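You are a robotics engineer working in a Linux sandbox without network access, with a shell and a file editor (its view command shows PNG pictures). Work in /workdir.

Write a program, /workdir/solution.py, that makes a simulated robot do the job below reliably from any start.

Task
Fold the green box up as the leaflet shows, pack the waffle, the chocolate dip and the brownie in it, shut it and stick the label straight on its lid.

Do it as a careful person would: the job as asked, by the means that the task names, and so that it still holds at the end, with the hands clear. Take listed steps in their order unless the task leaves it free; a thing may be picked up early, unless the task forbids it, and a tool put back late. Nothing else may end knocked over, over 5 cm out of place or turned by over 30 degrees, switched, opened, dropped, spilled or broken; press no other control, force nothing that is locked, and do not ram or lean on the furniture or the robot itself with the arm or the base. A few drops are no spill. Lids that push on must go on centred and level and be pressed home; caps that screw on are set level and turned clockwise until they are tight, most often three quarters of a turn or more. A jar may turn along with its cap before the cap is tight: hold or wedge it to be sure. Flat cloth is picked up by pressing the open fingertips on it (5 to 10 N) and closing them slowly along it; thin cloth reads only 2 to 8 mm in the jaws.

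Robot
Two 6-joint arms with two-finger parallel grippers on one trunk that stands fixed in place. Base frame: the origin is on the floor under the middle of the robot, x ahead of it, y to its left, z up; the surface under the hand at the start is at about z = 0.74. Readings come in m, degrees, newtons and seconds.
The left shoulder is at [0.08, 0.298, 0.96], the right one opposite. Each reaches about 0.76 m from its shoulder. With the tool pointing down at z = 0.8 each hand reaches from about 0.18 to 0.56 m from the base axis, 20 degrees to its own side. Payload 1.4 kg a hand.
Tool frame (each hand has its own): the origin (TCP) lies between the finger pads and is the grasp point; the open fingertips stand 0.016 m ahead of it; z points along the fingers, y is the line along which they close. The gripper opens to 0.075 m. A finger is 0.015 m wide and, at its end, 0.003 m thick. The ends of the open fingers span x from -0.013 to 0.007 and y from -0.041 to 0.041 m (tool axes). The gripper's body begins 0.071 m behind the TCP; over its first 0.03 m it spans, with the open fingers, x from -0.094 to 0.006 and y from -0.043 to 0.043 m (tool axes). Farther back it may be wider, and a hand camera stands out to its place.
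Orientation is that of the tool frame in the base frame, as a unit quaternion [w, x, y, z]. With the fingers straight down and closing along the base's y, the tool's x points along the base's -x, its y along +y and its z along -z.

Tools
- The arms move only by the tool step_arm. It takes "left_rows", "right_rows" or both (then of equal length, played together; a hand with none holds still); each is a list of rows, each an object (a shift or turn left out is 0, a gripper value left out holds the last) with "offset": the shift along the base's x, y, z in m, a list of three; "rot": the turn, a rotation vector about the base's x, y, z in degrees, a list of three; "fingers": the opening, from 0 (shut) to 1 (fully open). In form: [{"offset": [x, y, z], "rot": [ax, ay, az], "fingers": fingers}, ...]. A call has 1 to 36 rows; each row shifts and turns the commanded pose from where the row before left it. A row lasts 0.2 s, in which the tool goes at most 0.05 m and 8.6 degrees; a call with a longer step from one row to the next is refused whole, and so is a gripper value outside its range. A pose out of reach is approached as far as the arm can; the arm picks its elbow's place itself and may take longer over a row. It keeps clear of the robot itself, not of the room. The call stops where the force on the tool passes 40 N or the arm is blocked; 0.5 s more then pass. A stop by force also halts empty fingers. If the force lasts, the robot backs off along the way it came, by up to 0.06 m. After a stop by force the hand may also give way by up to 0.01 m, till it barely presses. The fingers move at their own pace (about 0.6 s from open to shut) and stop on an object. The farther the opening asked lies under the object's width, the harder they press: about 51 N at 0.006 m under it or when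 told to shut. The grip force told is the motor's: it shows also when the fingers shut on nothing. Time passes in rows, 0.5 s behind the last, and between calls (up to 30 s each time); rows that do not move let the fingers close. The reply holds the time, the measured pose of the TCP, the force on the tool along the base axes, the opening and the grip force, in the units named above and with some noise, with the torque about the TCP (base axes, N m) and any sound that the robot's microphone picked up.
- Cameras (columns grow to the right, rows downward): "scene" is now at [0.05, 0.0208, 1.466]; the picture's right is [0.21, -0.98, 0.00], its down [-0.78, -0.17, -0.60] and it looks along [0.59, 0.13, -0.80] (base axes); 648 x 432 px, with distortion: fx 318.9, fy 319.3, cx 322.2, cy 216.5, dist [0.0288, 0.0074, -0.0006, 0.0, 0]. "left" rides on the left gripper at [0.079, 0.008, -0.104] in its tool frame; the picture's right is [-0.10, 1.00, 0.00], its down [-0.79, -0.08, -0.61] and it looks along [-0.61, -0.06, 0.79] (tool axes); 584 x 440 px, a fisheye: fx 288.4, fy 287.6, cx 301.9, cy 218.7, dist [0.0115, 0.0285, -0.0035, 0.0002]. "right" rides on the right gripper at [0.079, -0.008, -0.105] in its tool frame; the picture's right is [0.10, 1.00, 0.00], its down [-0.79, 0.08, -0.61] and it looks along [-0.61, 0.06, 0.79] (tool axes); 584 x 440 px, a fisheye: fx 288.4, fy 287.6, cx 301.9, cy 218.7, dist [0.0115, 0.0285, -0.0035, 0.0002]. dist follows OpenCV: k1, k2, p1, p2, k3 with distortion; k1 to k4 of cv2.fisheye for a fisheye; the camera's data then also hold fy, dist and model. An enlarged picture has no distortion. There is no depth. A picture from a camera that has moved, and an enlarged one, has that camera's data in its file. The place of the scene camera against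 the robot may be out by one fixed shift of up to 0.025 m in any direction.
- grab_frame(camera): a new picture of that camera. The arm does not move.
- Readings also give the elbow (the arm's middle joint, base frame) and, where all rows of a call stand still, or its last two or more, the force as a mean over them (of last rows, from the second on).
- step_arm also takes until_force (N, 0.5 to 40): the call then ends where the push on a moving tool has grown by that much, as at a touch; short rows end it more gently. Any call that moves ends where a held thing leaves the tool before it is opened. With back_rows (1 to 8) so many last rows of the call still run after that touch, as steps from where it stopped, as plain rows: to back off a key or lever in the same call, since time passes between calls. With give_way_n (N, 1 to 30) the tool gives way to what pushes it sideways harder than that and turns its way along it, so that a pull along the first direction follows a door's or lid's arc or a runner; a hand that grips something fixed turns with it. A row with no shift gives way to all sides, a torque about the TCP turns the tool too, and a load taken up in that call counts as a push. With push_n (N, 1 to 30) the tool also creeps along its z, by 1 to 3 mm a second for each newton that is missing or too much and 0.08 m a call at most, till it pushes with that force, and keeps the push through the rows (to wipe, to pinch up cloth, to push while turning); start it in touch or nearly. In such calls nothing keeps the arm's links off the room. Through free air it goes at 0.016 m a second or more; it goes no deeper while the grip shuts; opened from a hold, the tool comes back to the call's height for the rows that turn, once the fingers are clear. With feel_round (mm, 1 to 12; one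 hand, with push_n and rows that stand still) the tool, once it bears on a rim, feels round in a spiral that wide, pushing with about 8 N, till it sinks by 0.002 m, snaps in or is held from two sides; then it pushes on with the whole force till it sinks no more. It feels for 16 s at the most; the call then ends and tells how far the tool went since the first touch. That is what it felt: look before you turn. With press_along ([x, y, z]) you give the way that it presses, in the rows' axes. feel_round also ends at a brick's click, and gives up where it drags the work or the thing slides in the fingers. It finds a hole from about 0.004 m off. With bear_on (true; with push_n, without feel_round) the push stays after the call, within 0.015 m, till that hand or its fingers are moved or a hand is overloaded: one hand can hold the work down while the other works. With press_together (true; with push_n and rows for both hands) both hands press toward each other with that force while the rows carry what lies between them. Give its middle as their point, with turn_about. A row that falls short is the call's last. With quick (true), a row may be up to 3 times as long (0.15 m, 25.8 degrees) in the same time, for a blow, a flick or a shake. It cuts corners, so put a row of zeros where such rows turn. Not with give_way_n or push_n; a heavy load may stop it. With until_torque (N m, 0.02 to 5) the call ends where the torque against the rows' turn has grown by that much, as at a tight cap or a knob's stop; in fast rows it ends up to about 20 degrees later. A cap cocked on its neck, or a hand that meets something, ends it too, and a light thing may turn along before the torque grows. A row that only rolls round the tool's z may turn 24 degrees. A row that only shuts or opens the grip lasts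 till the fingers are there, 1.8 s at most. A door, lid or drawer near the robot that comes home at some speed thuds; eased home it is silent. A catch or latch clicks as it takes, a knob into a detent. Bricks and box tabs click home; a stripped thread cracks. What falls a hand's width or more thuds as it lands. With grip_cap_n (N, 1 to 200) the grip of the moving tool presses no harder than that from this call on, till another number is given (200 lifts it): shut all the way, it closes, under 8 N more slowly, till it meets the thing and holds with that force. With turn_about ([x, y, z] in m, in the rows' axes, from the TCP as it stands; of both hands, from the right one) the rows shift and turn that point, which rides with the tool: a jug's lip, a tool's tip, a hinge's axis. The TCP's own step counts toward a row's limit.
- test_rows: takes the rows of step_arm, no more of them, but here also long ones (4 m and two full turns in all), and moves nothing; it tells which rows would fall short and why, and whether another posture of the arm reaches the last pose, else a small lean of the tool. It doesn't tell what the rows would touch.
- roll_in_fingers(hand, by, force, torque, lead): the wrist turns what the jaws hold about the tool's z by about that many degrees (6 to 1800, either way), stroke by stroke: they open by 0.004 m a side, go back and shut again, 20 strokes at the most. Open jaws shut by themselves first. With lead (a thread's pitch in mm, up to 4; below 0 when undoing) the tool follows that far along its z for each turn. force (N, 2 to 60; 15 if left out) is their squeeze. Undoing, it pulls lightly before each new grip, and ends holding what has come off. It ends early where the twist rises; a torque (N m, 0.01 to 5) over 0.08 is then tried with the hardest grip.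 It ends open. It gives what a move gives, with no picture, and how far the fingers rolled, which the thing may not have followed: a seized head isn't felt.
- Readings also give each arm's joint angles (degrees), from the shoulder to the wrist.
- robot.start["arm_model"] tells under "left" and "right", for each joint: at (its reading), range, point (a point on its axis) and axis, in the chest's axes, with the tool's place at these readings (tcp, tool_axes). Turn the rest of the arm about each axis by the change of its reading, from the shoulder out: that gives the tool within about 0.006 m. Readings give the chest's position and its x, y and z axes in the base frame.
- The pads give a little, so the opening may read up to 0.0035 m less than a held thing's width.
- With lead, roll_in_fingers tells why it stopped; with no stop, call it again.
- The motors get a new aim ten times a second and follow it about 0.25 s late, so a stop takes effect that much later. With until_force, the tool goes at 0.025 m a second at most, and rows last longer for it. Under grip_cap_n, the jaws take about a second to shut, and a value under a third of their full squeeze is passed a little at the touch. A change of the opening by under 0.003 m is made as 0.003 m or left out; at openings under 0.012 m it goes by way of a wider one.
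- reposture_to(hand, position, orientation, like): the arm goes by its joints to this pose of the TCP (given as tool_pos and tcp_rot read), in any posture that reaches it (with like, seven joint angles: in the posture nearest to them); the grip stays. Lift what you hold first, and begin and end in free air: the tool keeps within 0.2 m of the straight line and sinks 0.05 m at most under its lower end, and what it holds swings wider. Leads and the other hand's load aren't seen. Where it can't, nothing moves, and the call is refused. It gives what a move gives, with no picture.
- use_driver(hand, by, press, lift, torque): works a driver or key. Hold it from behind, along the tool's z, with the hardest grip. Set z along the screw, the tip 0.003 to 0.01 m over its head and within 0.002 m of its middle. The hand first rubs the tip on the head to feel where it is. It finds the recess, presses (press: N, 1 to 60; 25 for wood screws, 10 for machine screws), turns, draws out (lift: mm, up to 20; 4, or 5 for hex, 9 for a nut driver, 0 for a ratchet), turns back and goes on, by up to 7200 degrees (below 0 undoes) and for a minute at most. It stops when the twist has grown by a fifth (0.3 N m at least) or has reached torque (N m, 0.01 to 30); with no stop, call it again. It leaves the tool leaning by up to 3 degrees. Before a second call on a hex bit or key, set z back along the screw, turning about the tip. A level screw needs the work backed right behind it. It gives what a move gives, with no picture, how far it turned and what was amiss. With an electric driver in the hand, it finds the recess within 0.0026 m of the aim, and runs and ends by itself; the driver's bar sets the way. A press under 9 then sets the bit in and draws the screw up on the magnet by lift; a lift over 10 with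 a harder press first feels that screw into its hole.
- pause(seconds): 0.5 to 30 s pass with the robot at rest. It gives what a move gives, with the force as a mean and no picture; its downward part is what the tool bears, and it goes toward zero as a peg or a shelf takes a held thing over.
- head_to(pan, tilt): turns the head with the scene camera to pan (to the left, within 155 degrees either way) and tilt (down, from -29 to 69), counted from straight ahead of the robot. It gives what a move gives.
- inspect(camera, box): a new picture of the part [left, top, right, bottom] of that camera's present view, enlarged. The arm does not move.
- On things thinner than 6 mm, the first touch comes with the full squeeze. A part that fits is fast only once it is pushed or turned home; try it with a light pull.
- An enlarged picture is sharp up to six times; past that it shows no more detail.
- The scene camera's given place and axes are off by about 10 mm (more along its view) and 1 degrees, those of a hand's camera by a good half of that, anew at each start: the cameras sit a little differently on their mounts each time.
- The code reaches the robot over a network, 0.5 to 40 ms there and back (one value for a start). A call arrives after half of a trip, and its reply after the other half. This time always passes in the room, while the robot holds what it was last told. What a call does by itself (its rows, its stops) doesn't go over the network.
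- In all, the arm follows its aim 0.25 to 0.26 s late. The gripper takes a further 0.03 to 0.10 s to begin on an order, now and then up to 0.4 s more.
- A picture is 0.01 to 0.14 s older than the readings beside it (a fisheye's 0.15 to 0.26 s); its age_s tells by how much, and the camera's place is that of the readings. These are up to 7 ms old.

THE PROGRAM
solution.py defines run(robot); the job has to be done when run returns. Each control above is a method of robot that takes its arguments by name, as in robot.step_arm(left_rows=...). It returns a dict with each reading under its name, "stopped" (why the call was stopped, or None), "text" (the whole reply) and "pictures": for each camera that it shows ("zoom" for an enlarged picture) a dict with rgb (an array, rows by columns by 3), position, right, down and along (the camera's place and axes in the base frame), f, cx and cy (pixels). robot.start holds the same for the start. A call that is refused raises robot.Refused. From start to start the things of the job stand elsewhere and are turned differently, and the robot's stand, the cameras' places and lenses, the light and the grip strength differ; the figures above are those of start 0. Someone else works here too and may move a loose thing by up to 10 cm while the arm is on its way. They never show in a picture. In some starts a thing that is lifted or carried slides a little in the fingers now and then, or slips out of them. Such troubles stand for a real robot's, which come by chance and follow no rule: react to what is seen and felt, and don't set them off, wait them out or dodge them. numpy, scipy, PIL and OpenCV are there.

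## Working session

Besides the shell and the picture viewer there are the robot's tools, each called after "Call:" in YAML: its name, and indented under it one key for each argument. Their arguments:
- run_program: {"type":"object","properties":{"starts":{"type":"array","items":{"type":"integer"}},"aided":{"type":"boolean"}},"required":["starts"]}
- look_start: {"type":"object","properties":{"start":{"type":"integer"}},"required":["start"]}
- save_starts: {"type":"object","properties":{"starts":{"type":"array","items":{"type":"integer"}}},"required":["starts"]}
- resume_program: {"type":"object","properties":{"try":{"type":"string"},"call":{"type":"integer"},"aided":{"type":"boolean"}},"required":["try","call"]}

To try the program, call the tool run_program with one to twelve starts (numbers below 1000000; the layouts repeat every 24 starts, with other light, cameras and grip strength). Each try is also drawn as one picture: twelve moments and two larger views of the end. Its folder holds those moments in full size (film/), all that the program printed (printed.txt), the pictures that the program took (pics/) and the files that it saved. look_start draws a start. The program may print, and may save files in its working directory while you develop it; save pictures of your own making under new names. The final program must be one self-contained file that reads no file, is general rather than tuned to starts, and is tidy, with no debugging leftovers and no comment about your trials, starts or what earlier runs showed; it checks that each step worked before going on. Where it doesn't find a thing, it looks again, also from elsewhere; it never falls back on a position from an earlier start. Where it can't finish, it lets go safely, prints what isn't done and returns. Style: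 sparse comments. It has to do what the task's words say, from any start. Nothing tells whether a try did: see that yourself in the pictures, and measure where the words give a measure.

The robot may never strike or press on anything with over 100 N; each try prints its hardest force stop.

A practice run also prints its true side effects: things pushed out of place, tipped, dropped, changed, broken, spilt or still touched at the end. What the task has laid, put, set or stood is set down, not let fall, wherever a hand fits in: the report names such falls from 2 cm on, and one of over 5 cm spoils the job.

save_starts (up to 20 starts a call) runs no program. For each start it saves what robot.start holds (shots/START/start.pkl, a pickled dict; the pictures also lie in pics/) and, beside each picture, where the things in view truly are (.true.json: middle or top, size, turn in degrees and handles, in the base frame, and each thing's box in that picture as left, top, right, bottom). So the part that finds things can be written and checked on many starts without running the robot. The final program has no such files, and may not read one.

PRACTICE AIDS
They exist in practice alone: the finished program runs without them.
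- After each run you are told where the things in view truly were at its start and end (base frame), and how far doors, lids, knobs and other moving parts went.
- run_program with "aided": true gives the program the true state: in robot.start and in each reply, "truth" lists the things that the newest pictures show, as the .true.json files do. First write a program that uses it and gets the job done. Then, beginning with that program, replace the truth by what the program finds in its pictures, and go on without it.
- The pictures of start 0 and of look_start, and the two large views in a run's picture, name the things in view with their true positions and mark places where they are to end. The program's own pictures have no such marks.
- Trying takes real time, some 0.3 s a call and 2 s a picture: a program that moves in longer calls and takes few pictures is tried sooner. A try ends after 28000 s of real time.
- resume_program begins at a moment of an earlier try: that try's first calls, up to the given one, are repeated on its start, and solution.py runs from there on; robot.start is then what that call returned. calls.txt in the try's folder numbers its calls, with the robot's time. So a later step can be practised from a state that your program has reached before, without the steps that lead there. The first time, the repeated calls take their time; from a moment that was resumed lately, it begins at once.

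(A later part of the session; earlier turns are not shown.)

```bash
cd /workdir && cat src/00_head.py src/10_model.py src/20_arm.py
```

```text
import numpy as np
import cv2
from scipy.ndimage import map_coordinates
from scipy.optimize import least_squares
from scipy.spatial.transform import Rotation

HANDS = ("left", "right")
TABLE = 0.74


# ---------------------------------------------------------------- geometry

def unit(v):
    v = np.asarray(v, float)
    return v / (np.linalg.norm(v) + 1e-12)


def expm(w):
    return cv2.Rodrigues(np.asarray(w, float))[0]


def logm(R):
    return Rotation.from_matrix(R).as_rotvec()


def rx(deg):
    return expm([np.radians(deg), 0, 0])


def ry(deg):
    return expm([0, np.radians(deg), 0])


def rz(deg):
    return expm([0, 0, np.radians(deg)])


def pose(p=(0, 0, 0), R=None):
    T = np.eye(4)
    T[:3, 3] = p
    if R is not None:
        T[:3, :3] = R
    return T


def inv(T):
    return pose(-T[:3, :3].T @ T[:3, 3], T[:3, :3].T)


def apply(T, P):
    return np.asarray(P, float) @ T[:3, :3].T + T[:3, 3]


def hinge(point, axis, rad):
    R = expm(np.asarray(axis, float) * rad)
    return pose(point - R @ point, R)


def blend(A, B, s):
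    turn = logm(B[:3, :3] @ A[:3, :3].T)
    return pose(A[:3, 3] + s * (B[:3, 3] - A[:3, 3]), expm(s * turn) @ A[:3, :3])


def gap(A, B):
    return np.linalg.norm(B[:3, 3] - A[:3, 3]), np.degrees(np.linalg.norm(logm(B[:3, :3] @ A[:3, :3].T)))


def wrap(deg):
    return (deg + 180.0) % 360.0 - 180.0


def read_pose(reply, hand):
    w, x, y, z = reply[hand + "_tcp_rot"]
    return pose(reply[hand + "_tool_pos"], Rotation.from_quat([x, y, z, w]).as_matrix())


DOWN = np.diag([-1.0, 1.0, -1.0])
REAL_JOINTS = [0, 1, 3, 4, 5, 6]


def read_joints(reply, hand):
    return np.radians(np.array(reply[hand + "_joint angles"], float)[REAL_JOINTS])


class Chain:
    """Kinematics of one arm, in the base frame."""

    def __init__(self, start, hand):
        m = start["arm_model"][hand]
        chest = pose(start["chest position"], np.array(start["chest axes"], float).T)
        self.zero = np.radians(np.array(m["at"], float)[REAL_JOINTS])
        self.low, self.high = np.radians(np.array(m["range"], float)[REAL_JOINTS]).T
        self.points = apply(chest, np.array(m["point"], float)[REAL_JOINTS])
        self.axes = np.array([chest[:3, :3] @ unit(a) for a in np.array(m["axis"], float)[REAL_JOINTS]])
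        R = Rotation.from_matrix(np.array(m["tool_axes"], float).T).as_matrix()
        self.home = chest @ pose(m["tcp"], R)

    def frames(self, q):
        T, points, axes = np.eye(4), np.zeros((6, 3)), np.zeros((6, 3))
        for i in range(6):
            points[i] = T[:3, :3] @ self.points[i] + T[:3, 3]
            axes[i] = T[:3, :3] @ self.axes[i]
            T = T @ hinge(self.points[i], self.axes[i], q[i] - self.zero[i])
        return T @ self.home, points, axes

    def fk(self, q):
        return self.frames(q)[0]

    def jacobian(self, q):
        T, points, axes = self.frames(q)
        return T, np.vstack([np.cross(axes, T[:3, 3] - points).T, axes.T])

    def ik(self, goal, q, margin=0.0, stiff=0.15):
        q = np.array(q, float)
        weight = np.array([1, 1, 1, stiff, stiff, stiff])
        for _ in range(40):
            T, J = self.jacobian(q)
            e = np.r_[goal[:3, 3] - T[:3, 3], logm(goal[:3, :3] @ T[:3, :3].T)] * weight
            if np.abs(e).max() < 2e-5:
                break
            J = J * weight[:, None]
            dq = np.linalg.solve(J.T @ J + 2e-5 * np.eye(6), J.T @ e)
            dq *= min(1.0, 0.35 / (np.abs(dq).max() + 1e-9))
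            q = np.clip(q + dq, self.low + margin, self.high - margin)
        return q, np.abs(e).max()
# ---------------------------------------------------------------- the box
# Box frame: origin in the middle of its floor, x to its right, y toward the lid, z up.

def mirrored(points, sx=1, sy=1):
    return [(sx * x, sy * y) for x, y in points][::sx * sy]


def box_panels():
    """name: (parent, point on the crease, axis of folding, outline), in mm on the flat blank."""
    ear = [(100, 65), (152.5, 65), (156.3, 68.8), (156.3, 110.7), (131, 125), (100, 127)]
    wing = [(92.2, 132.7), (101.5, 133.7), (110.5, 137.5), (120.3, 144.3), (131.5, 155.5), (143, 171),
            (150.3, 182.5), (150.3, 221.5), (92.2, 242.5)]
    corner = [(87, 249.1), (87, 289), (85, 297.5), (79.5, 305.5), (73.5, 309.2), (65, 311)]
    notch = [(-11, -129.3), (-9.5, -123.6), (-5.5, -119.6), (0, -118.1), (5.5, -119.6), (9.5, -123.6), (11, -129.3)]

    def rect(x0, x1, y0, y1):
        return [(x0, y0), (x1, y0), (x1, y1), (x0, y1)]

    panels = {
        "floor": (None, (0, 0), (1, 0), rect(-103.3, 103.3, -61.6, 61.6)),
        "front": ("floor", (0, -61.6), (-1, 0), [(-100, -129.3)] + notch + [(100, -129.3), (100, -61.6), (-100, -61.6)]),
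        "back": ("floor", (0, 61.6), (1, 0), rect(-100, 100, 61.6, 129.7)),
        "lid": ("back", (0, 129.7), (1, 0), rect(-92.2, 92.2, 129.7, 249.1)),
        "tuck": ("lid", (0, 249.1), (1, 0), corner + mirrored(corner, -1)),
    }
    for s, side in ((-1, "L"), (1, "R")):
        axis = (0, -s)
        panels["fear" + side] = ("front", (100 * s, 0), axis, mirrored(ear, s, -1))
        panels["bear" + side] = ("back", (100 * s, 0), axis, mirrored(ear, s))
        panels["wing" + side] = ("lid", (92.2 * s, 0), axis, mirrored(wing, s))
        panels["outer" + side] = ("floor", (103.3 * s, 0), axis, mirrored(rect(103.3, 171.3, -62.7, 62.7), s))
        panels["top" + side] = ("outer" + side, (171.3 * s, 0), axis, mirrored(rect(171.3, 178.1, -58.2, 58.2), s))
        panels["inner" + side] = ("top" + side, (178.1 * s, 0), axis,
                                  mirrored([(178.1, -58.2), (242.5, -55.5), (242.5, 55.5), (178.1, 58.2)], s))
    return {name: (parent, np.array([*point, 0]) / 1000, np.array([*axis, 0.0]),
                   np.array([(x, y, 0) for x, y in outline]) / 1000)
            for name, (parent, point, axis, outline) in panels.items()}


PANELS = box_panels()
CREASES = [name for name in PANELS if name != "floor"]
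CARD = 0.0016


def panel_poses(T, angles):
    poses = {}
    for name, (parent, point, axis, _) in PANELS.items():
        poses[name] = T if parent is None else poses[parent] @ hinge(point, axis, np.radians(angles.get(name, 0.0)))
    return poses


def inside(outline, P):
    x, y = P[:, 0, None], P[:, 1, None]
    a, b = outline, np.roll(outline, -1, 0)
    dy = np.where(b[:, 1] == a[:, 1], 1e-12, b[:, 1] - a[:, 1])
    crossing = ((a[:, 1] > y) != (b[:, 1] > y)) & (x < a[:, 0] + (y - a[:, 1]) * (b[:, 0] - a[:, 0]) / dy)
    return crossing.sum(1) % 2 == 1


def edge_samples(step=0.005):
    """Points along every panel's outline: place, direction, panel, and whether it is a cut edge."""
    points, tangents, owners = [], [], []
    for k, (_, _, _, outline) in enumerate(PANELS.values()):
        for a, b in zip(outline, np.roll(outline, -1, 0)):
            n = int(round(np.linalg.norm(b - a) / step))
            for i in range(n):
                points.append(a + (b - a) * (i + 0.5) / n)
                tangents.append(unit(b - a))
                owners.append(k)
    points, tangents = np.array(points), np.array(tangents)
    outward = np.cross(tangents, [0, 0, 1.0])
    cut = ~np.any([inside(p[3], points + 0.001 * outward) for p in PANELS.values()], 0)
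    open_edge = ~np.any([inside(p[3], points + 0.006 * outward) for p in PANELS.values()], 0)
    return points, tangents, outward, np.array(owners), cut, open_edge


EDGE_POINT, EDGE_ALONG, EDGE_OUT, EDGE_OWNER, EDGE_CUT, EDGE_OPEN = edge_samples()


# ---------------------------------------------------------------- cameras

class View:
    """A picture with its camera; T maps camera axes (right, down, along) to the base frame."""

    def __init__(self, picture):
        self.rgb = np.asarray(picture["rgb"])
        R = np.array([picture["right"], picture["down"], picture["along"]], float).T
        self.T = pose(picture["position"], Rotation.from_matrix(R).as_matrix())
        self.f = np.array([picture["f"], picture.get("fy", picture["f"])], float)
        self.c = np.array([picture["cx"], picture["cy"]], float)
        self.model = picture.get("model")
        self.dist = np.array(picture.get("dist", np.zeros(5)), float)
        self.size = np.array(self.rgb.shape[1::-1])
        self.smooth = cv2.GaussianBlur(self.rgb.astype(np.float32), (0, 0), 0.7)
        r, g, b = np.moveaxis(self.smooth, -1, 0)
        self.light = (r + g + b) / 3
        self.green = g - (r + b) / 2
        self.greenness = np.minimum(g - r, 1.6 * (g - b)) / (g + 12)

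    def project(self, P, T=None):
        T = self.T if T is None else T
        d = (np.asarray(P, float) - T[:3, 3]) @ T[:3, :3]
        k = self.dist
        if self.model == "fisheye":
            r = np.hypot(d[..., 0], d[..., 1]) + 1e-12
            t = np.minimum(np.arctan2(r, d[..., 2]), 1.7)
            m = d[..., :2] * (t * (1 + t**2 * (k[0] + t**2 * (k[1] + t**2 * (k[2] + t**2 * k[3])))) / r)[..., None]
        else:
            m = d[..., :2] / np.maximum(d[..., 2:], 1e-3)
            if self.model:
                x, y = m[..., 0], m[..., 1]
                r2 = np.minimum(x * x + y * y, 3.0)
                s = 1 + r2 * (k[0] + r2 * (k[1] + r2 * k[4]))
                m = np.stack([x * s + 2 * k[2] * x * y + k[3] * (r2 + 2 * x * x),
                              y * s + k[2] * (r2 + 2 * y * y) + 2 * k[3] * x * y], -1)
        return m * self.f + self.c

    def rays(self, pixels):
        m = ((np.asarray(pixels, float) - self.c) / self.f).reshape(-1, 1, 2)
        if self.model == "fisheye":
            m = cv2.fisheye.undistortPoints(m, np.eye(3), self.dist[:4])
        elif self.model:
            m = cv2.undistortPoints(m, np.eye(3), self.dist)
        d = np.c_[m.reshape(-1, 2), np.ones(len(m))] @ self.T[:3, :3].T
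        return d / np.linalg.norm(d, axis=1, keepdims=True)

    def on_plane(self, pixels, z):
        d = self.rays(pixels)
        return self.T[:3, 3] + d * ((z - self.T[2, 3]) / np.minimum(d[:, 2], -1e-3))[:, None]

    def within(self, pixels, border=3):
        ok = np.all((pixels > border) & (pixels < self.size - 1 - border), -1)
        if self.model == "fisheye":
            ok &= np.linalg.norm((pixels - self.c) / self.f, axis=-1) < 1.02
        return ok

    def sample(self, layer, pixels):
        return map_coordinates(layer, [pixels[..., 1], pixels[..., 0]], order=1, mode="nearest")


def nudge(T, x):
    return pose(T[:3, 3] + x[:3], expm(x[3:6]) @ T[:3, :3])
# ---------------------------------------------------------------- arms

class Trouble(Exception):
    pass


FRICTION = np.radians([0.15, 1.1, 0.85, 0.6, 0.65, 0.55])
PLAY = np.radians([-0.12, -0.06, 0.02, -0.05, -0.14, -0.2])
SAG = np.radians([0.0, 0.04, 0.05, 0.5, 0.1, 0.04])
SOFTNESS = 1 / np.array([80.0, 80.0, 80.0, 10.5, 10.5, 10.5])
OPEN = 0.075
TIP = np.array([0.0, 0.0, 0.016])
HAND = np.array([(x, y * s, z) for s in (-1, 1) for x, y, z in (
    (0, 40, 16), (7, 58, -60), (-94, 43, -71), (-94, 43, -101), (94, 22, -92), (94, 22, -120))]) / 1000


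class Arm:
    """One arm: what it was told, where its motors are, and where the tool then truly is."""

    def __init__(self, start, hand):
        self.hand = hand
        self.side = -1 if hand == "left" else 1
        self.chain = Chain(start, hand)
        self.told = read_pose(start, hand)
        self.q = read_joints(start, hand)
        self.aim = self.q.copy()
        self.way = np.zeros(6)
        self.trim = np.zeros(6)
        self.load = np.zeros(3)
        self.contact = TIP
        self.strain = np.zeros(6)
        self.offsets = np.zeros(6)
        self.base = np.eye(4)
        self.mount = inv(self.told) @ View(start["pictures"][hand]).T
        self.goal = self.true_pose(self.q)
        self.fingers = 1.0
        self.read(start)

    def read(self, reply):
        self.q = self.chain.ik(read_pose(reply, self.hand), read_joints(reply, self.hand))[0]
        self.force = np.array(reply[self.hand + "_wrist_force"], float)
        self.width = reply[self.hand + "_grip_width"]

    def gravity(self, q):
        T, P, A = self.chain.frames(q)
        links = [((P[1] + P[2]) / 2, 1.5), ((P[2] + P[3]) / 2, 1.0), ((P[3] + P[4]) / 2, 0.45),
                 ((P[4] + P[5]) / 2, 0.4), (apply(T, [-0.04, 0, -0.09]), 0.75)]
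        places = np.array([p for p, _ in links])
        weights = 9.81 * np.array([m for _, m in links])
        torque = np.zeros(6)
        for i in range(1, 6):
            lever = weights[i - 1:] @ (places[i - 1:] - P[i])
            torque[i] = A[i, 1] * lever[0] - A[i, 0] * lever[1]
        return torque

    def flex(self, q, way):
        return SAG * (self.gravity(q) - self.strain) + PLAY * way

    def true_pose(self, q):
        return self.base @ self.chain.fk(q + self.offsets + self.flex(q, self.way))

    @property
    def T(self):
        return self.true_pose(self.q)

    @property
    def lag(self):
        return apply(self.goal, TIP) - apply(self.T, TIP)

    def solve(self, T, q):
        """Motor angles that put the tool at T, and by how much they miss it."""
        goal = inv(self.base) @ T
        for _ in range(2):
            shift = self.offsets + SAG * self.gravity(q)
            q, miss = self.chain.ik(goal, q + shift, -0.06)
            q = q - shift
        over = np.maximum(self.chain.low + 0.02 - q, q - self.chain.high + 0.02).max()
        return np.clip(q, self.chain.low, self.chain.high), max(miss, 0.15 * over)

    def command(self):
        q = self.aim + (FRICTION - PLAY) * self.way + self.trim + (SOFTNESS + SAG) * self.strain
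        return self.chain.fk(np.clip(q, self.chain.low, self.chain.high))

    def step_to(self, T, load, ease=2.0):
        """The command that brings the tool to T and has it push there with the force `load`."""
        q, miss = self.solve(T, self.aim)
        if miss > 0.01:
            raise Trouble("a place is out of the %s arm's reach" % self.hand)
        strain = self.chain.jacobian(q)[1].T @ np.r_[load, np.cross(T[:3, :3] @ self.contact, load)]
        change = q - self.aim + 0.5 * SOFTNESS * (strain - self.strain)
        self.way = np.clip(self.way + np.clip(change / np.radians(0.1), -ease, ease), -1, 1)
        self.trim *= np.exp(-np.abs(q - self.aim) / np.radians(8))
        self.aim, self.goal, self.load, self.strain = q, T, load, strain
        return self.command()

    def correct(self):
        """Shift the command so that joints stuck short of their aim get there."""
        error = self.aim - PLAY * self.way + SAG * self.strain - self.q
        off = np.abs(error) > np.radians([0.08, 0.08, 0.08, 0.2, 0.2, 0.4])
        turning = off & (error * self.way < 0.5 * np.abs(error))
        self.trim = np.clip(self.trim + np.where(off, error, 0) * np.where(turning, 0.0, 1.0), -0.03, 0.03)
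        self.trim = np.where(turning, 0.5 * self.trim - 0.15 * FRICTION * np.sign(error), self.trim)
        self.way = np.where(off, np.sign(error), self.way)
        return self.command()

    def eased(self, T, axis, elbow=50):
        """T, leaned about this axis through the fingertips as far as it takes to keep the elbow bent."""
        tip, start = apply(T, TIP), np.r_[self.aim[0], 0.9, 1.3, 0.7, self.aim[4:]]
        for lean in range(0, 40, 2):
            leaned = hinge(tip, axis, np.radians(lean)) @ T
            q, miss = self.solve(leaned, start)
            if miss < 0.001 and q[2] > np.radians(elbow):
                break
        return leaned

    def nearest(self, T, q):
        """Motor angles well inside their ranges that bring the tool to T's place, turned as nearly like it as can be."""
        margin = np.radians([3, 3, 22, 4, 4, 3])
        shift = self.offsets + SAG * self.gravity(q)
        return self.chain.ik(inv(self.base) @ T, q + shift, margin, 0.03)[0] - shift

    def route(self, stops):
        """Poses along straight lines through free air, bent where the joints can't follow them."""
        path, q, A = [], self.aim, self.goal
        for B in stops:
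            last, turns = self.nearest(B, self.posture(B)), [q]
            for T in line(A, B, 0.04, 7.0):
                turns.append(self.nearest(T, turns[-1]))
            if np.abs(turns[-1] - last).max() > 0.2 or np.abs(np.diff(turns, axis=0)).max() > 0.35:
                turns = np.linspace(q, last, int(np.abs(last - q).max() / 0.1) + 2)
            path += [self.true_pose(each) for each in turns[1:]]
            q, A = turns[-1], path[-1]
        return path

    def posture(self, T):
        """A first guess at the joints for T."""
        x, y, _ = T[:3, 3] - 0.15 * T[:3, 2] - self.chain.points[0]
        guesses = [np.r_[np.arctan2(y, x), 0.7, 1.5, 0.7, 1.57, roll] for roll in (-1.4, 0, 1.4)]
        return min((self.chain.ik(T, q) for q in guesses), key=lambda found: found[1])[0]

    def restart(self, reply):
        """After a stop the robot aims at where the arm is."""
        self.told, self.aim = read_pose(reply, self.hand), self.q.copy()
        self.way, self.trim, self.strain, self.load = np.zeros(6), np.zeros(6), np.zeros(6), np.zeros(3)
        self.goal = self.T

    def reaches(self, poses, q=None):
        q = self.aim if q is None else q
        for T in poses:
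            q, miss = self.solve(T, q)
            if miss > 0.001:
                return None
        return q


def line(A, B, step=0.03, turn=6.0):
    d, a = gap(A, B)
    n = int(max(1, np.ceil(d / step), np.ceil(a / turn)))
    return [blend(A, B, (i + 1) / n) for i in range(n)]


def through(A, poses, step=0.03, turn=6.0):
    path = []
    for B in poses:
        path += line(A, B, step, turn)
        A = B
    return path


def shifted(T, d):
    return pose(T[:3, 3] + d, T[:3, :3])


def raised(T, dz):
    return shifted(T, [0, 0, dz])


def lifted(T, clear):
    """T, raised till all of the hand is this high over the table."""
    return raised(T, max(0.0, TABLE + clear - apply(T, HAND)[:, 2].min()))


class Rig:
    """The robot: plays paths of true tool poses on either or both arms."""

    def __init__(self, robot):
        self.robot = robot
        self.left, self.right = self.arms = [Arm(robot.start, hand) for hand in HANDS]
        self.reply = robot.start
        self.clicks = 0

    def other(self, arm):
        return self.right if arm is self.left else self.left

    def take(self, reply):
        self.reply = reply
        self.clicks += sum(row.count("click") for row in reply["text"].splitlines() if row.startswith("heard"))
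        for arm in self.arms:
            arm.read(reply)

    def send(self, commands, **options):
        """commands: {arm: [(commanded pose, fingers), ...]}, all equally long."""
        rows = {arm: [] for arm in commands}
        for k in range(len(next(iter(commands.values())))):
            gaps = [gap(arm.told, c[k][0]) for arm, c in commands.items()]
            n = int(max(max(1, np.ceil(d / 0.049), np.ceil(a / 8.4)) for d, a in gaps))
            for arm, c in commands.items():
                T, fingers = c[k]
                row = {"offset": ((T[:3, 3] - arm.told[:3, 3]) / n).tolist(),
                       "rot": (np.degrees(logm(T[:3, :3] @ arm.told[:3, :3].T)) / n).tolist()}
                if fingers is not None:
                    row["fingers"] = arm.fingers = float(fingers)
                rows[arm] += [row] * n
                arm.told = T
        for i in range(0, len(next(iter(rows.values()))), 36):
            self.take(self.robot.step_arm(**{arm.hand + "_rows": r[i:i + 36] for arm, r in rows.items()}, **options))
            if self.reply["stopped"]:
                holding = {arm: (arm.goal, arm.load) for arm in self.arms if arm not in commands}
                for arm in self.arms:
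                    arm.restart(self.reply)
                for arm, (T, load) in holding.items():
                    self.play({arm: [T] * 3}, loads={arm: load})
                return False
        return True

    def play(self, paths, fingers=None, loads={}, ease=2.0, **options):
        """paths: {arm: [true poses]}, one pose a row; the shorter one waits at its end. Loads change evenly."""
        n = max(len(p) for p in paths.values())
        commands, before = {}, [dict(vars(arm)) for arm in self.arms]
        for arm in {*paths, *loads}:
            path = list(paths.get(arm, [arm.goal]))
            path += path[-1:] * (n - len(path))
            f = fingers.get(arm) if isinstance(fingers, dict) else fingers if arm in paths else None
            ramp = np.linspace(arm.load, np.asarray(loads.get(arm, arm.load), float), n + 1)[1:]
            try:
                steps = [arm.step_to(T, load, ease) for T, load in zip(path, ramp)]
            except Trouble:
                for each, state in zip(self.arms, before):
                    vars(each).update(state)
                raise
            commands[arm] = list(zip(steps, f if np.ndim(f) else [f] * n))
        return self.send(commands, **options)

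    def bear(self, loads, rows=4):
        return self.play({arm: [arm.goal] * rows for arm in loads}, loads=loads)

    def settle(self, arms, tolerance=0.001, tries=4):
        for _ in range(tries):
            late = [arm for arm in arms if gap(arm.T, arm.goal)[0] > tolerance]
            if not late:
                break
            self.send({arm: [(arm.correct(), None)] * 2 for arm in late})

    def go(self, goals, fingers=None, step=0.035, turn=6.5, tolerance=None, **options):
        """goals: {arm: pose or list of poses}, joined by straight lines."""
        paths = {arm: through(arm.goal, g if isinstance(g, list) else [g], step, turn) for arm, g in goals.items()}
        done = self.play(paths, fingers, **options)
        if done and tolerance:
            self.settle(list(goals), tolerance)
        return done

    def grip(self, arm, fingers, **options):
        for _ in range(3):
            before = arm.width
            self.send({arm: [(arm.told, fingers)] * 3}, **options)
            if abs(arm.width - before) < 0.002 or abs(arm.width - fingers * OPEN) < 0.004:
                break
```

```bash
cd /workdir && cat src/30_calib.py src/50_job.py src/55_slide.py
```

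```text
# ---------------------------------------------------------------- finding the blank, calibrating

def find_blank(view):
    """Rough pose of the flat blank, and how well its outline matches."""
    cell = 0.005
    xs, ys = np.arange(-0.2, 1.15, cell), np.arange(-0.85, 0.85, cell)
    grid = np.stack([*np.meshgrid(xs, ys), np.full((len(ys), len(xs)), TABLE)], -1)
    pixels = view.project(grid)
    green = ((view.sample(view.greenness, pixels) > 0.17) & view.within(pixels)).astype(np.float32)
    half, best = 66, (-1, None)
    for yaw in range(0, 360, 4):
        shape = np.zeros((2 * half + 1,) * 2, np.uint8)
        for _, _, _, outline in PANELS.values():
            cv2.fillPoly(shape, [np.round((outline @ rz(yaw).T)[:, :2] / cell + half).astype(np.int32)], 1)
        rim = cv2.dilate(shape, np.ones((9, 9), np.uint8)) - shape
        score = cv2.matchTemplate(green, shape.astype(np.float32) - rim, cv2.TM_CCORR) / shape.sum()
        row, col = np.unravel_index(score.argmax(), score.shape)
        if score[row, col] > best[0]:
            best = score[row, col], pose([xs[col + half], ys[row + half], TABLE + CARD], rz(yaw))
    return best[1], best[0]


def outline_points(view, T, B, reach):
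    """Where the blank's outline shows in the picture, near where it is expected."""
    P = apply(B, EDGE_POINT[EDGE_OPEN])
    p = view.project(P, T)
    along = view.project(P + 1e-3 * EDGE_ALONG[EDGE_OPEN] @ B[:3, :3].T, T) - p
    outward = view.project(P + 1e-3 * EDGE_OUT[EDGE_OPEN] @ B[:3, :3].T, T) - p
    n = np.c_[-along[:, 1], along[:, 0]] / (np.linalg.norm(along, axis=1, keepdims=True) + 1e-9)
    n *= np.sign(np.sum(n * outward, 1))[:, None]
    s = np.arange(-reach - 3, reach + 3.01, 0.5)
    scan = p[:, None] + n[:, None] * s[None, :, None]
    green, hue, light = (view.sample(layer, scan) for layer in (view.green, view.greenness, view.light))
    fall = green[:, 4:-8] - green[:, 8:-4]
    onto_table = (hue[:, :-12] > 0.15) & (hue[:, 12:] < 0.12) & (light[:, 12:] > 0.75 * light[:, :-12])
    i = np.argmax(fall * onto_table, 1)
    k = np.arange(len(P))
    good = (fall[k, i] > 5) & onto_table[k, i] & view.within(p, 6) & (i > 0) & (i < fall.shape[1] - 1)
    i = np.clip(i, 1, fall.shape[1] - 2)
    a, b, c = fall[k, i - 1], fall[k, i], fall[k, i + 1]
    offset = s[6:-6][i] + 0.5 * np.clip(0.5 * (a - c) / np.minimum(a - 2 * b + c, -1e-6), -1, 1)
    return EDGE_POINT[EDGE_OPEN][good], (p + n * offset[:, None])[good], n[good]


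def camera_from_blank(view, B, reaches=(30, 20, 10, 5, 3, 2)):
    """The camera's pose in the blank's frame, or None."""
    T = view.T
    for reach in reaches:
        P, seen, n = outline_points(view, T, B, reach)
        if len(P) < 60:
            return None
        P = apply(B, P)
        fit = least_squares(lambda x: np.r_[np.sum((view.project(P, nudge(T, x)) - seen) * n, 1), x * reach * 4],
                            np.zeros(6), loss="cauchy", f_scale=max(0.5, reach / 5), x_scale=[1, 1, 1, 4, 4, 4])
        T = nudge(T, fit.x)
    return inv(B) @ T if len(P) > 120 and np.median(np.abs(fit.fun)) < 0.35 else None


TIP_SEEN = np.array([[0.0042, -0.0393, 0.016], [0.0042, 0.0393, 0.016]])


def fingertips(views, mount):
    """The two open fingertips' pixels in a hand camera."""
    light = np.median([v.light for v in views], 0)
    tips = []
    for guess in views[0].project(TIP_SEEN, mount):
        x, y = np.round(guess).astype(int)
        patch = cv2.resize(light[y - 28:y + 29, x - 28:x + 29], None, fx=4, fy=4, interpolation=cv2.INTER_CUBIC)
        dark = (patch < (np.percentile(patch, 3) + np.percentile(patch, 60)) / 2).astype(np.uint8)
        count, labels, stats, _ = cv2.connectedComponentsWithStats(dark)
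        if count < 2:
            return None
        rows, cols = np.nonzero(labels == 1 + stats[1:, cv2.CC_STAT_AREA].argmax())
        if rows.min() < 4:
            return None
        tips.append((np.array([cols[rows < rows.min() + 6].mean(), rows.min() - 0.5]) + 0.5) / 4 - 0.5 + [x - 28, y - 28])
    return np.array(tips)


def calibrate(arms, sights, tips, scene_in_blank, scene_given, B):
    """Fit both arms' joint offsets, bases and camera mounts, and the blank's place, to the sights of the blank."""
    flex = {arm: [arm.flex(q, way) for q, way, _, _ in sights[arm]] for arm in arms}

    def unpack(x):
        blank = pose(B[:3, 3] + [x[0], x[1], 0], expm([0, 0, x[2]]) @ B[:3, :3])
        parts = []
        for arm, y in zip(arms, x[3:].reshape(2, 18)):
            shoulder = pose(arm.chain.points[1])
            parts.append((y[:6], nudge(shoulder, y[6:12]) @ inv(shoulder), nudge(arm.mount, y[12:]), y))
        return blank, parts

    def difference(A, C):
        return np.r_[(A[:3, 3] - C[:3, 3]) * 1000, logm(A[:3, :3] @ C[:3, :3].T) * 180]

    def residuals(x):
        blank, parts = unpack(x)
        r = [difference(blank @ scene_in_blank, scene_given) * [0.05, 0.05, 0.05, 0.2, 0.2, 0.2]]
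        for arm, (offsets, base, mount, y) in zip(arms, parts):
            for (q, _, seen, _), bend in zip(sights[arm], flex[arm]):
                r.append(difference(base @ arm.chain.fk(q + offsets + bend) @ mount, blank @ seen))
            if tips[arm] is not None:
                r.append((sights[arm][0][3].project(TIP_SEEN, mount) - tips[arm]).ravel())
            r.append(y * np.repeat([30, 30, 120, 60, 70, 70], 3))
        return np.concatenate(r)

    fit = least_squares(residuals, np.zeros(39), loss="soft_l1", x_scale=0.01)
    blank, parts = unpack(fit.x)
    for arm, (offsets, base, mount, _) in zip(arms, parts):
        arm.offsets, arm.base, arm.mount = offsets, base, mount
        arm.goal = arm.true_pose(arm.aim)
    return blank, fit


def slid(B, x):
    return pose(B[:3, 3] + [x[0], x[1], 0], expm([0, 0, x[2]]) @ B[:3, :3])


def fit_flat(view, B, reaches=(20, 10, 5, 3)):
    """The flat blank's place on the table, refined from its outline; None if it isn't there."""
    for reach in reaches:
        P, seen, n = outline_points(view, view.T, B, reach)
        if len(P) < 60:
            return None
        fit = least_squares(lambda x: np.sum((view.project(apply(slid(B, x), P)) - seen) * n, 1),
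                            np.zeros(3), loss="cauchy", f_scale=max(0.5, reach / 5), x_scale=[1, 1, 5])
        B = slid(B, fit.x)
    return B if np.median(np.abs(fit.fun)) < 1.0 else None
# ---------------------------------------------------------------- the job

def tool(tip, along, camera):
    """Tool pose with the fingertips at tip, the fingers along `along` and the camera's side toward `camera`."""
    z = unit(along)
    x = unit(np.asarray(camera, float) - z * np.dot(camera, z))
    R = np.array([x, np.cross(z, x), z]).T
    return pose(np.asarray(tip, float) - R @ TIP, R)


def mm(*values):
    return np.array(values, float) / 1000


class Cell(Rig):
    """The robot with its cameras."""

    def __init__(self, robot):
        super().__init__(robot)
        self.scene_fix = np.eye(4)
        self.B = None
        self.angles = {}

    def rest_pose(self, arm):
        return pose([0.24, -0.47 * arm.side, 0.99], rz(-25 * arm.side) @ DOWN)

    def park(self, arms=None, fingers=None):
        self.play({arm: arm.route([lifted(arm.goal, 0.16), self.rest_pose(arm)]) for arm in arms or self.arms}, fingers)

    def approach(self, arm, T, fingers, clear=0.11, tolerance=0.0015, via=()):
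        """Up, across at a height of `clear` over the table, and down to T, slowly at the end."""
        path = arm.route([lifted(stop, clear) for stop in (arm.goal, *via, T)] + [raised(T, 0.025)])
        if self.play({arm: path + line(path[-1], T, 0.006, 3)}, fingers, {arm: np.zeros(3)}) and tolerance:
            self.settle([arm], tolerance)

    def scene(self):
        view = View(self.robot.grab_frame(camera="scene")["pictures"]["scene"])
        view.T = self.scene_fix @ view.T
        return view

    def zoom(self, points, margin=12):
        """An enlarged scene picture of these points."""
        pixels = self.wide.project(points)
        low = np.maximum(pixels.min(0) - margin, 0)
        high = np.minimum(pixels.max(0) + margin, self.wide.size - 1)
        view = View(self.robot.inspect(camera="scene", box=[int(v) for v in (*low, *high)])["pictures"]["zoom"])
        view.T = self.scene_fix @ view.T
        return view

    def hand_view(self, arm):
        view = View(self.robot.grab_frame(camera=arm.hand)["pictures"][arm.hand])
        view.T = arm.T @ arm.mount
        return view

    def sight_poses(self, arm, B):
        """Varied poses from which the hand's camera sees the blank."""
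        rng = np.random.default_rng(3)
        middle = apply(B, mm(0, 50, 0))
        poses = []
        for roll in (-75, -50, -25, 0, 0, 25, 50, 75, 95):
            for _ in range(300):
                R = (rx(arm.side * rng.uniform(-5, 50)) @ ry(rng.uniform(-40, 15))
                     @ rz(arm.side * (roll + rng.uniform(-12, 12))) @ DOWN)
                T = pose([rng.uniform(0.28, 0.48), -arm.side * rng.uniform(-0.06, 0.2), rng.uniform(0.865, 0.90)], R)
                eye = T @ arm.mount
                look = eye[:3, 2]
                spot = eye[:3, 3] + look * (TABLE - eye[2, 3]) / min(look[2], -0.01)
                if (look[2] < -0.55 and eye[2, 3] > 0.9 and np.linalg.norm(spot - middle) < 0.15
                        and arm.reaches(line(poses[-1] if poses else self.rest_pose(arm), T, 0.1, 25)) is not None):
                    poses.append(T)
                    break
        return poses

    def calibrate(self):
        self.robot.head_to(pan=0, tilt=57)
        self.park(fingers=1.0)
        self.scene_fix = np.eye(4)
        self.wide = self.scene()
        given = self.wide.T
        B, match = find_blank(self.wide)
        scene_in_blank = camera_from_blank(self.wide, B)
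        if scene_in_blank is None:
            raise Trouble("the flat box was not found")
        sights, tips = {}, {}
        for arm in self.arms:
            sights[arm] = []
            for T in self.sight_poses(arm, B):
                self.play({arm: line(arm.goal, T, 0.045, 7.5) + [T]})
                view = self.hand_view(arm)
                seen = camera_from_blank(view, B)
                if seen is not None:
                    sights[arm].append((arm.q.copy(), arm.way.copy(), seen, view))
            self.park([arm])
            tips[arm] = fingertips([s[3] for s in sights[arm]], arm.mount)
        self.B, fit = calibrate(self.arms, sights, tips, scene_in_blank, given, B)
        self.scene_fix = self.B @ scene_in_blank @ inv(given)
        self.wide.T = self.scene_fix @ given
        note("calibrated", [len(s) for s in sights.values()], [t is not None for t in tips.values()], np.median(np.abs(fit.fun)))
# ---------------------------------------------------------------- sliding the blank

HUB = mm(0, 45, 0)


def yaw_of(T):
    return np.degrees(np.arctan2(T[1, 0], T[0, 0]))


class Slider(Cell):
    def drag(self, route):
        """Presses two fingertips on the flat blank and takes it through these poses."""
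        across = route[len(route) // 2][:3, :3].T @ [0, 0.09, 0]

        def tip(arm, B):
            T = tool(apply(B, HUB - arm.side * across), (0.1, 0.3 * arm.side, -1), (-1, 0, 0))
            return arm.eased(T, np.array([0, -1.0, 0]))

        first = {arm: tip(arm, self.B) for arm in self.arms}
        self.go({arm: [raised(arm.goal, max(0, TABLE + 0.1 - arm.goal[2, 3])), raised(T, 0.09), raised(T, 0.025)]
                 for arm, T in first.items()}, 0.0)
        self.go(first, step=0.006, tolerance=0.003)
        down = np.array([0, 0, -8.0])
        self.bear({arm: down for arm in self.arms}, 3)
        poses = through(self.B, route, 0.012, 5)
        paths = {arm: [tip(arm, B) for B in poses] for arm in self.arms}
        for k in range(0, len(poses), 5):
            part = {arm: path[k:k + 5] for arm, path in paths.items()}
            self.play(part, loads={arm: down + 2.5 * unit(p[-1][:3, 3] - arm.goal[:3, 3]) for arm, p in part.items()})
        for _ in range(3):
            lags = {arm: arm.lag * [1, 1, 0] for arm in self.arms}
            if max(np.linalg.norm(lag) for lag in lags.values()) < 0.003:
                break
            self.bear({arm: arm.load + 200 * lag for arm, lag in lags.items()}, 2)
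        self.play({arm: [arm.T] * 2 + [raised(arm.T, dz) for dz in (0.01, 0.03, 0.06)] for arm in self.arms},
                  loads={arm: np.zeros(3) for arm in self.arms})
```

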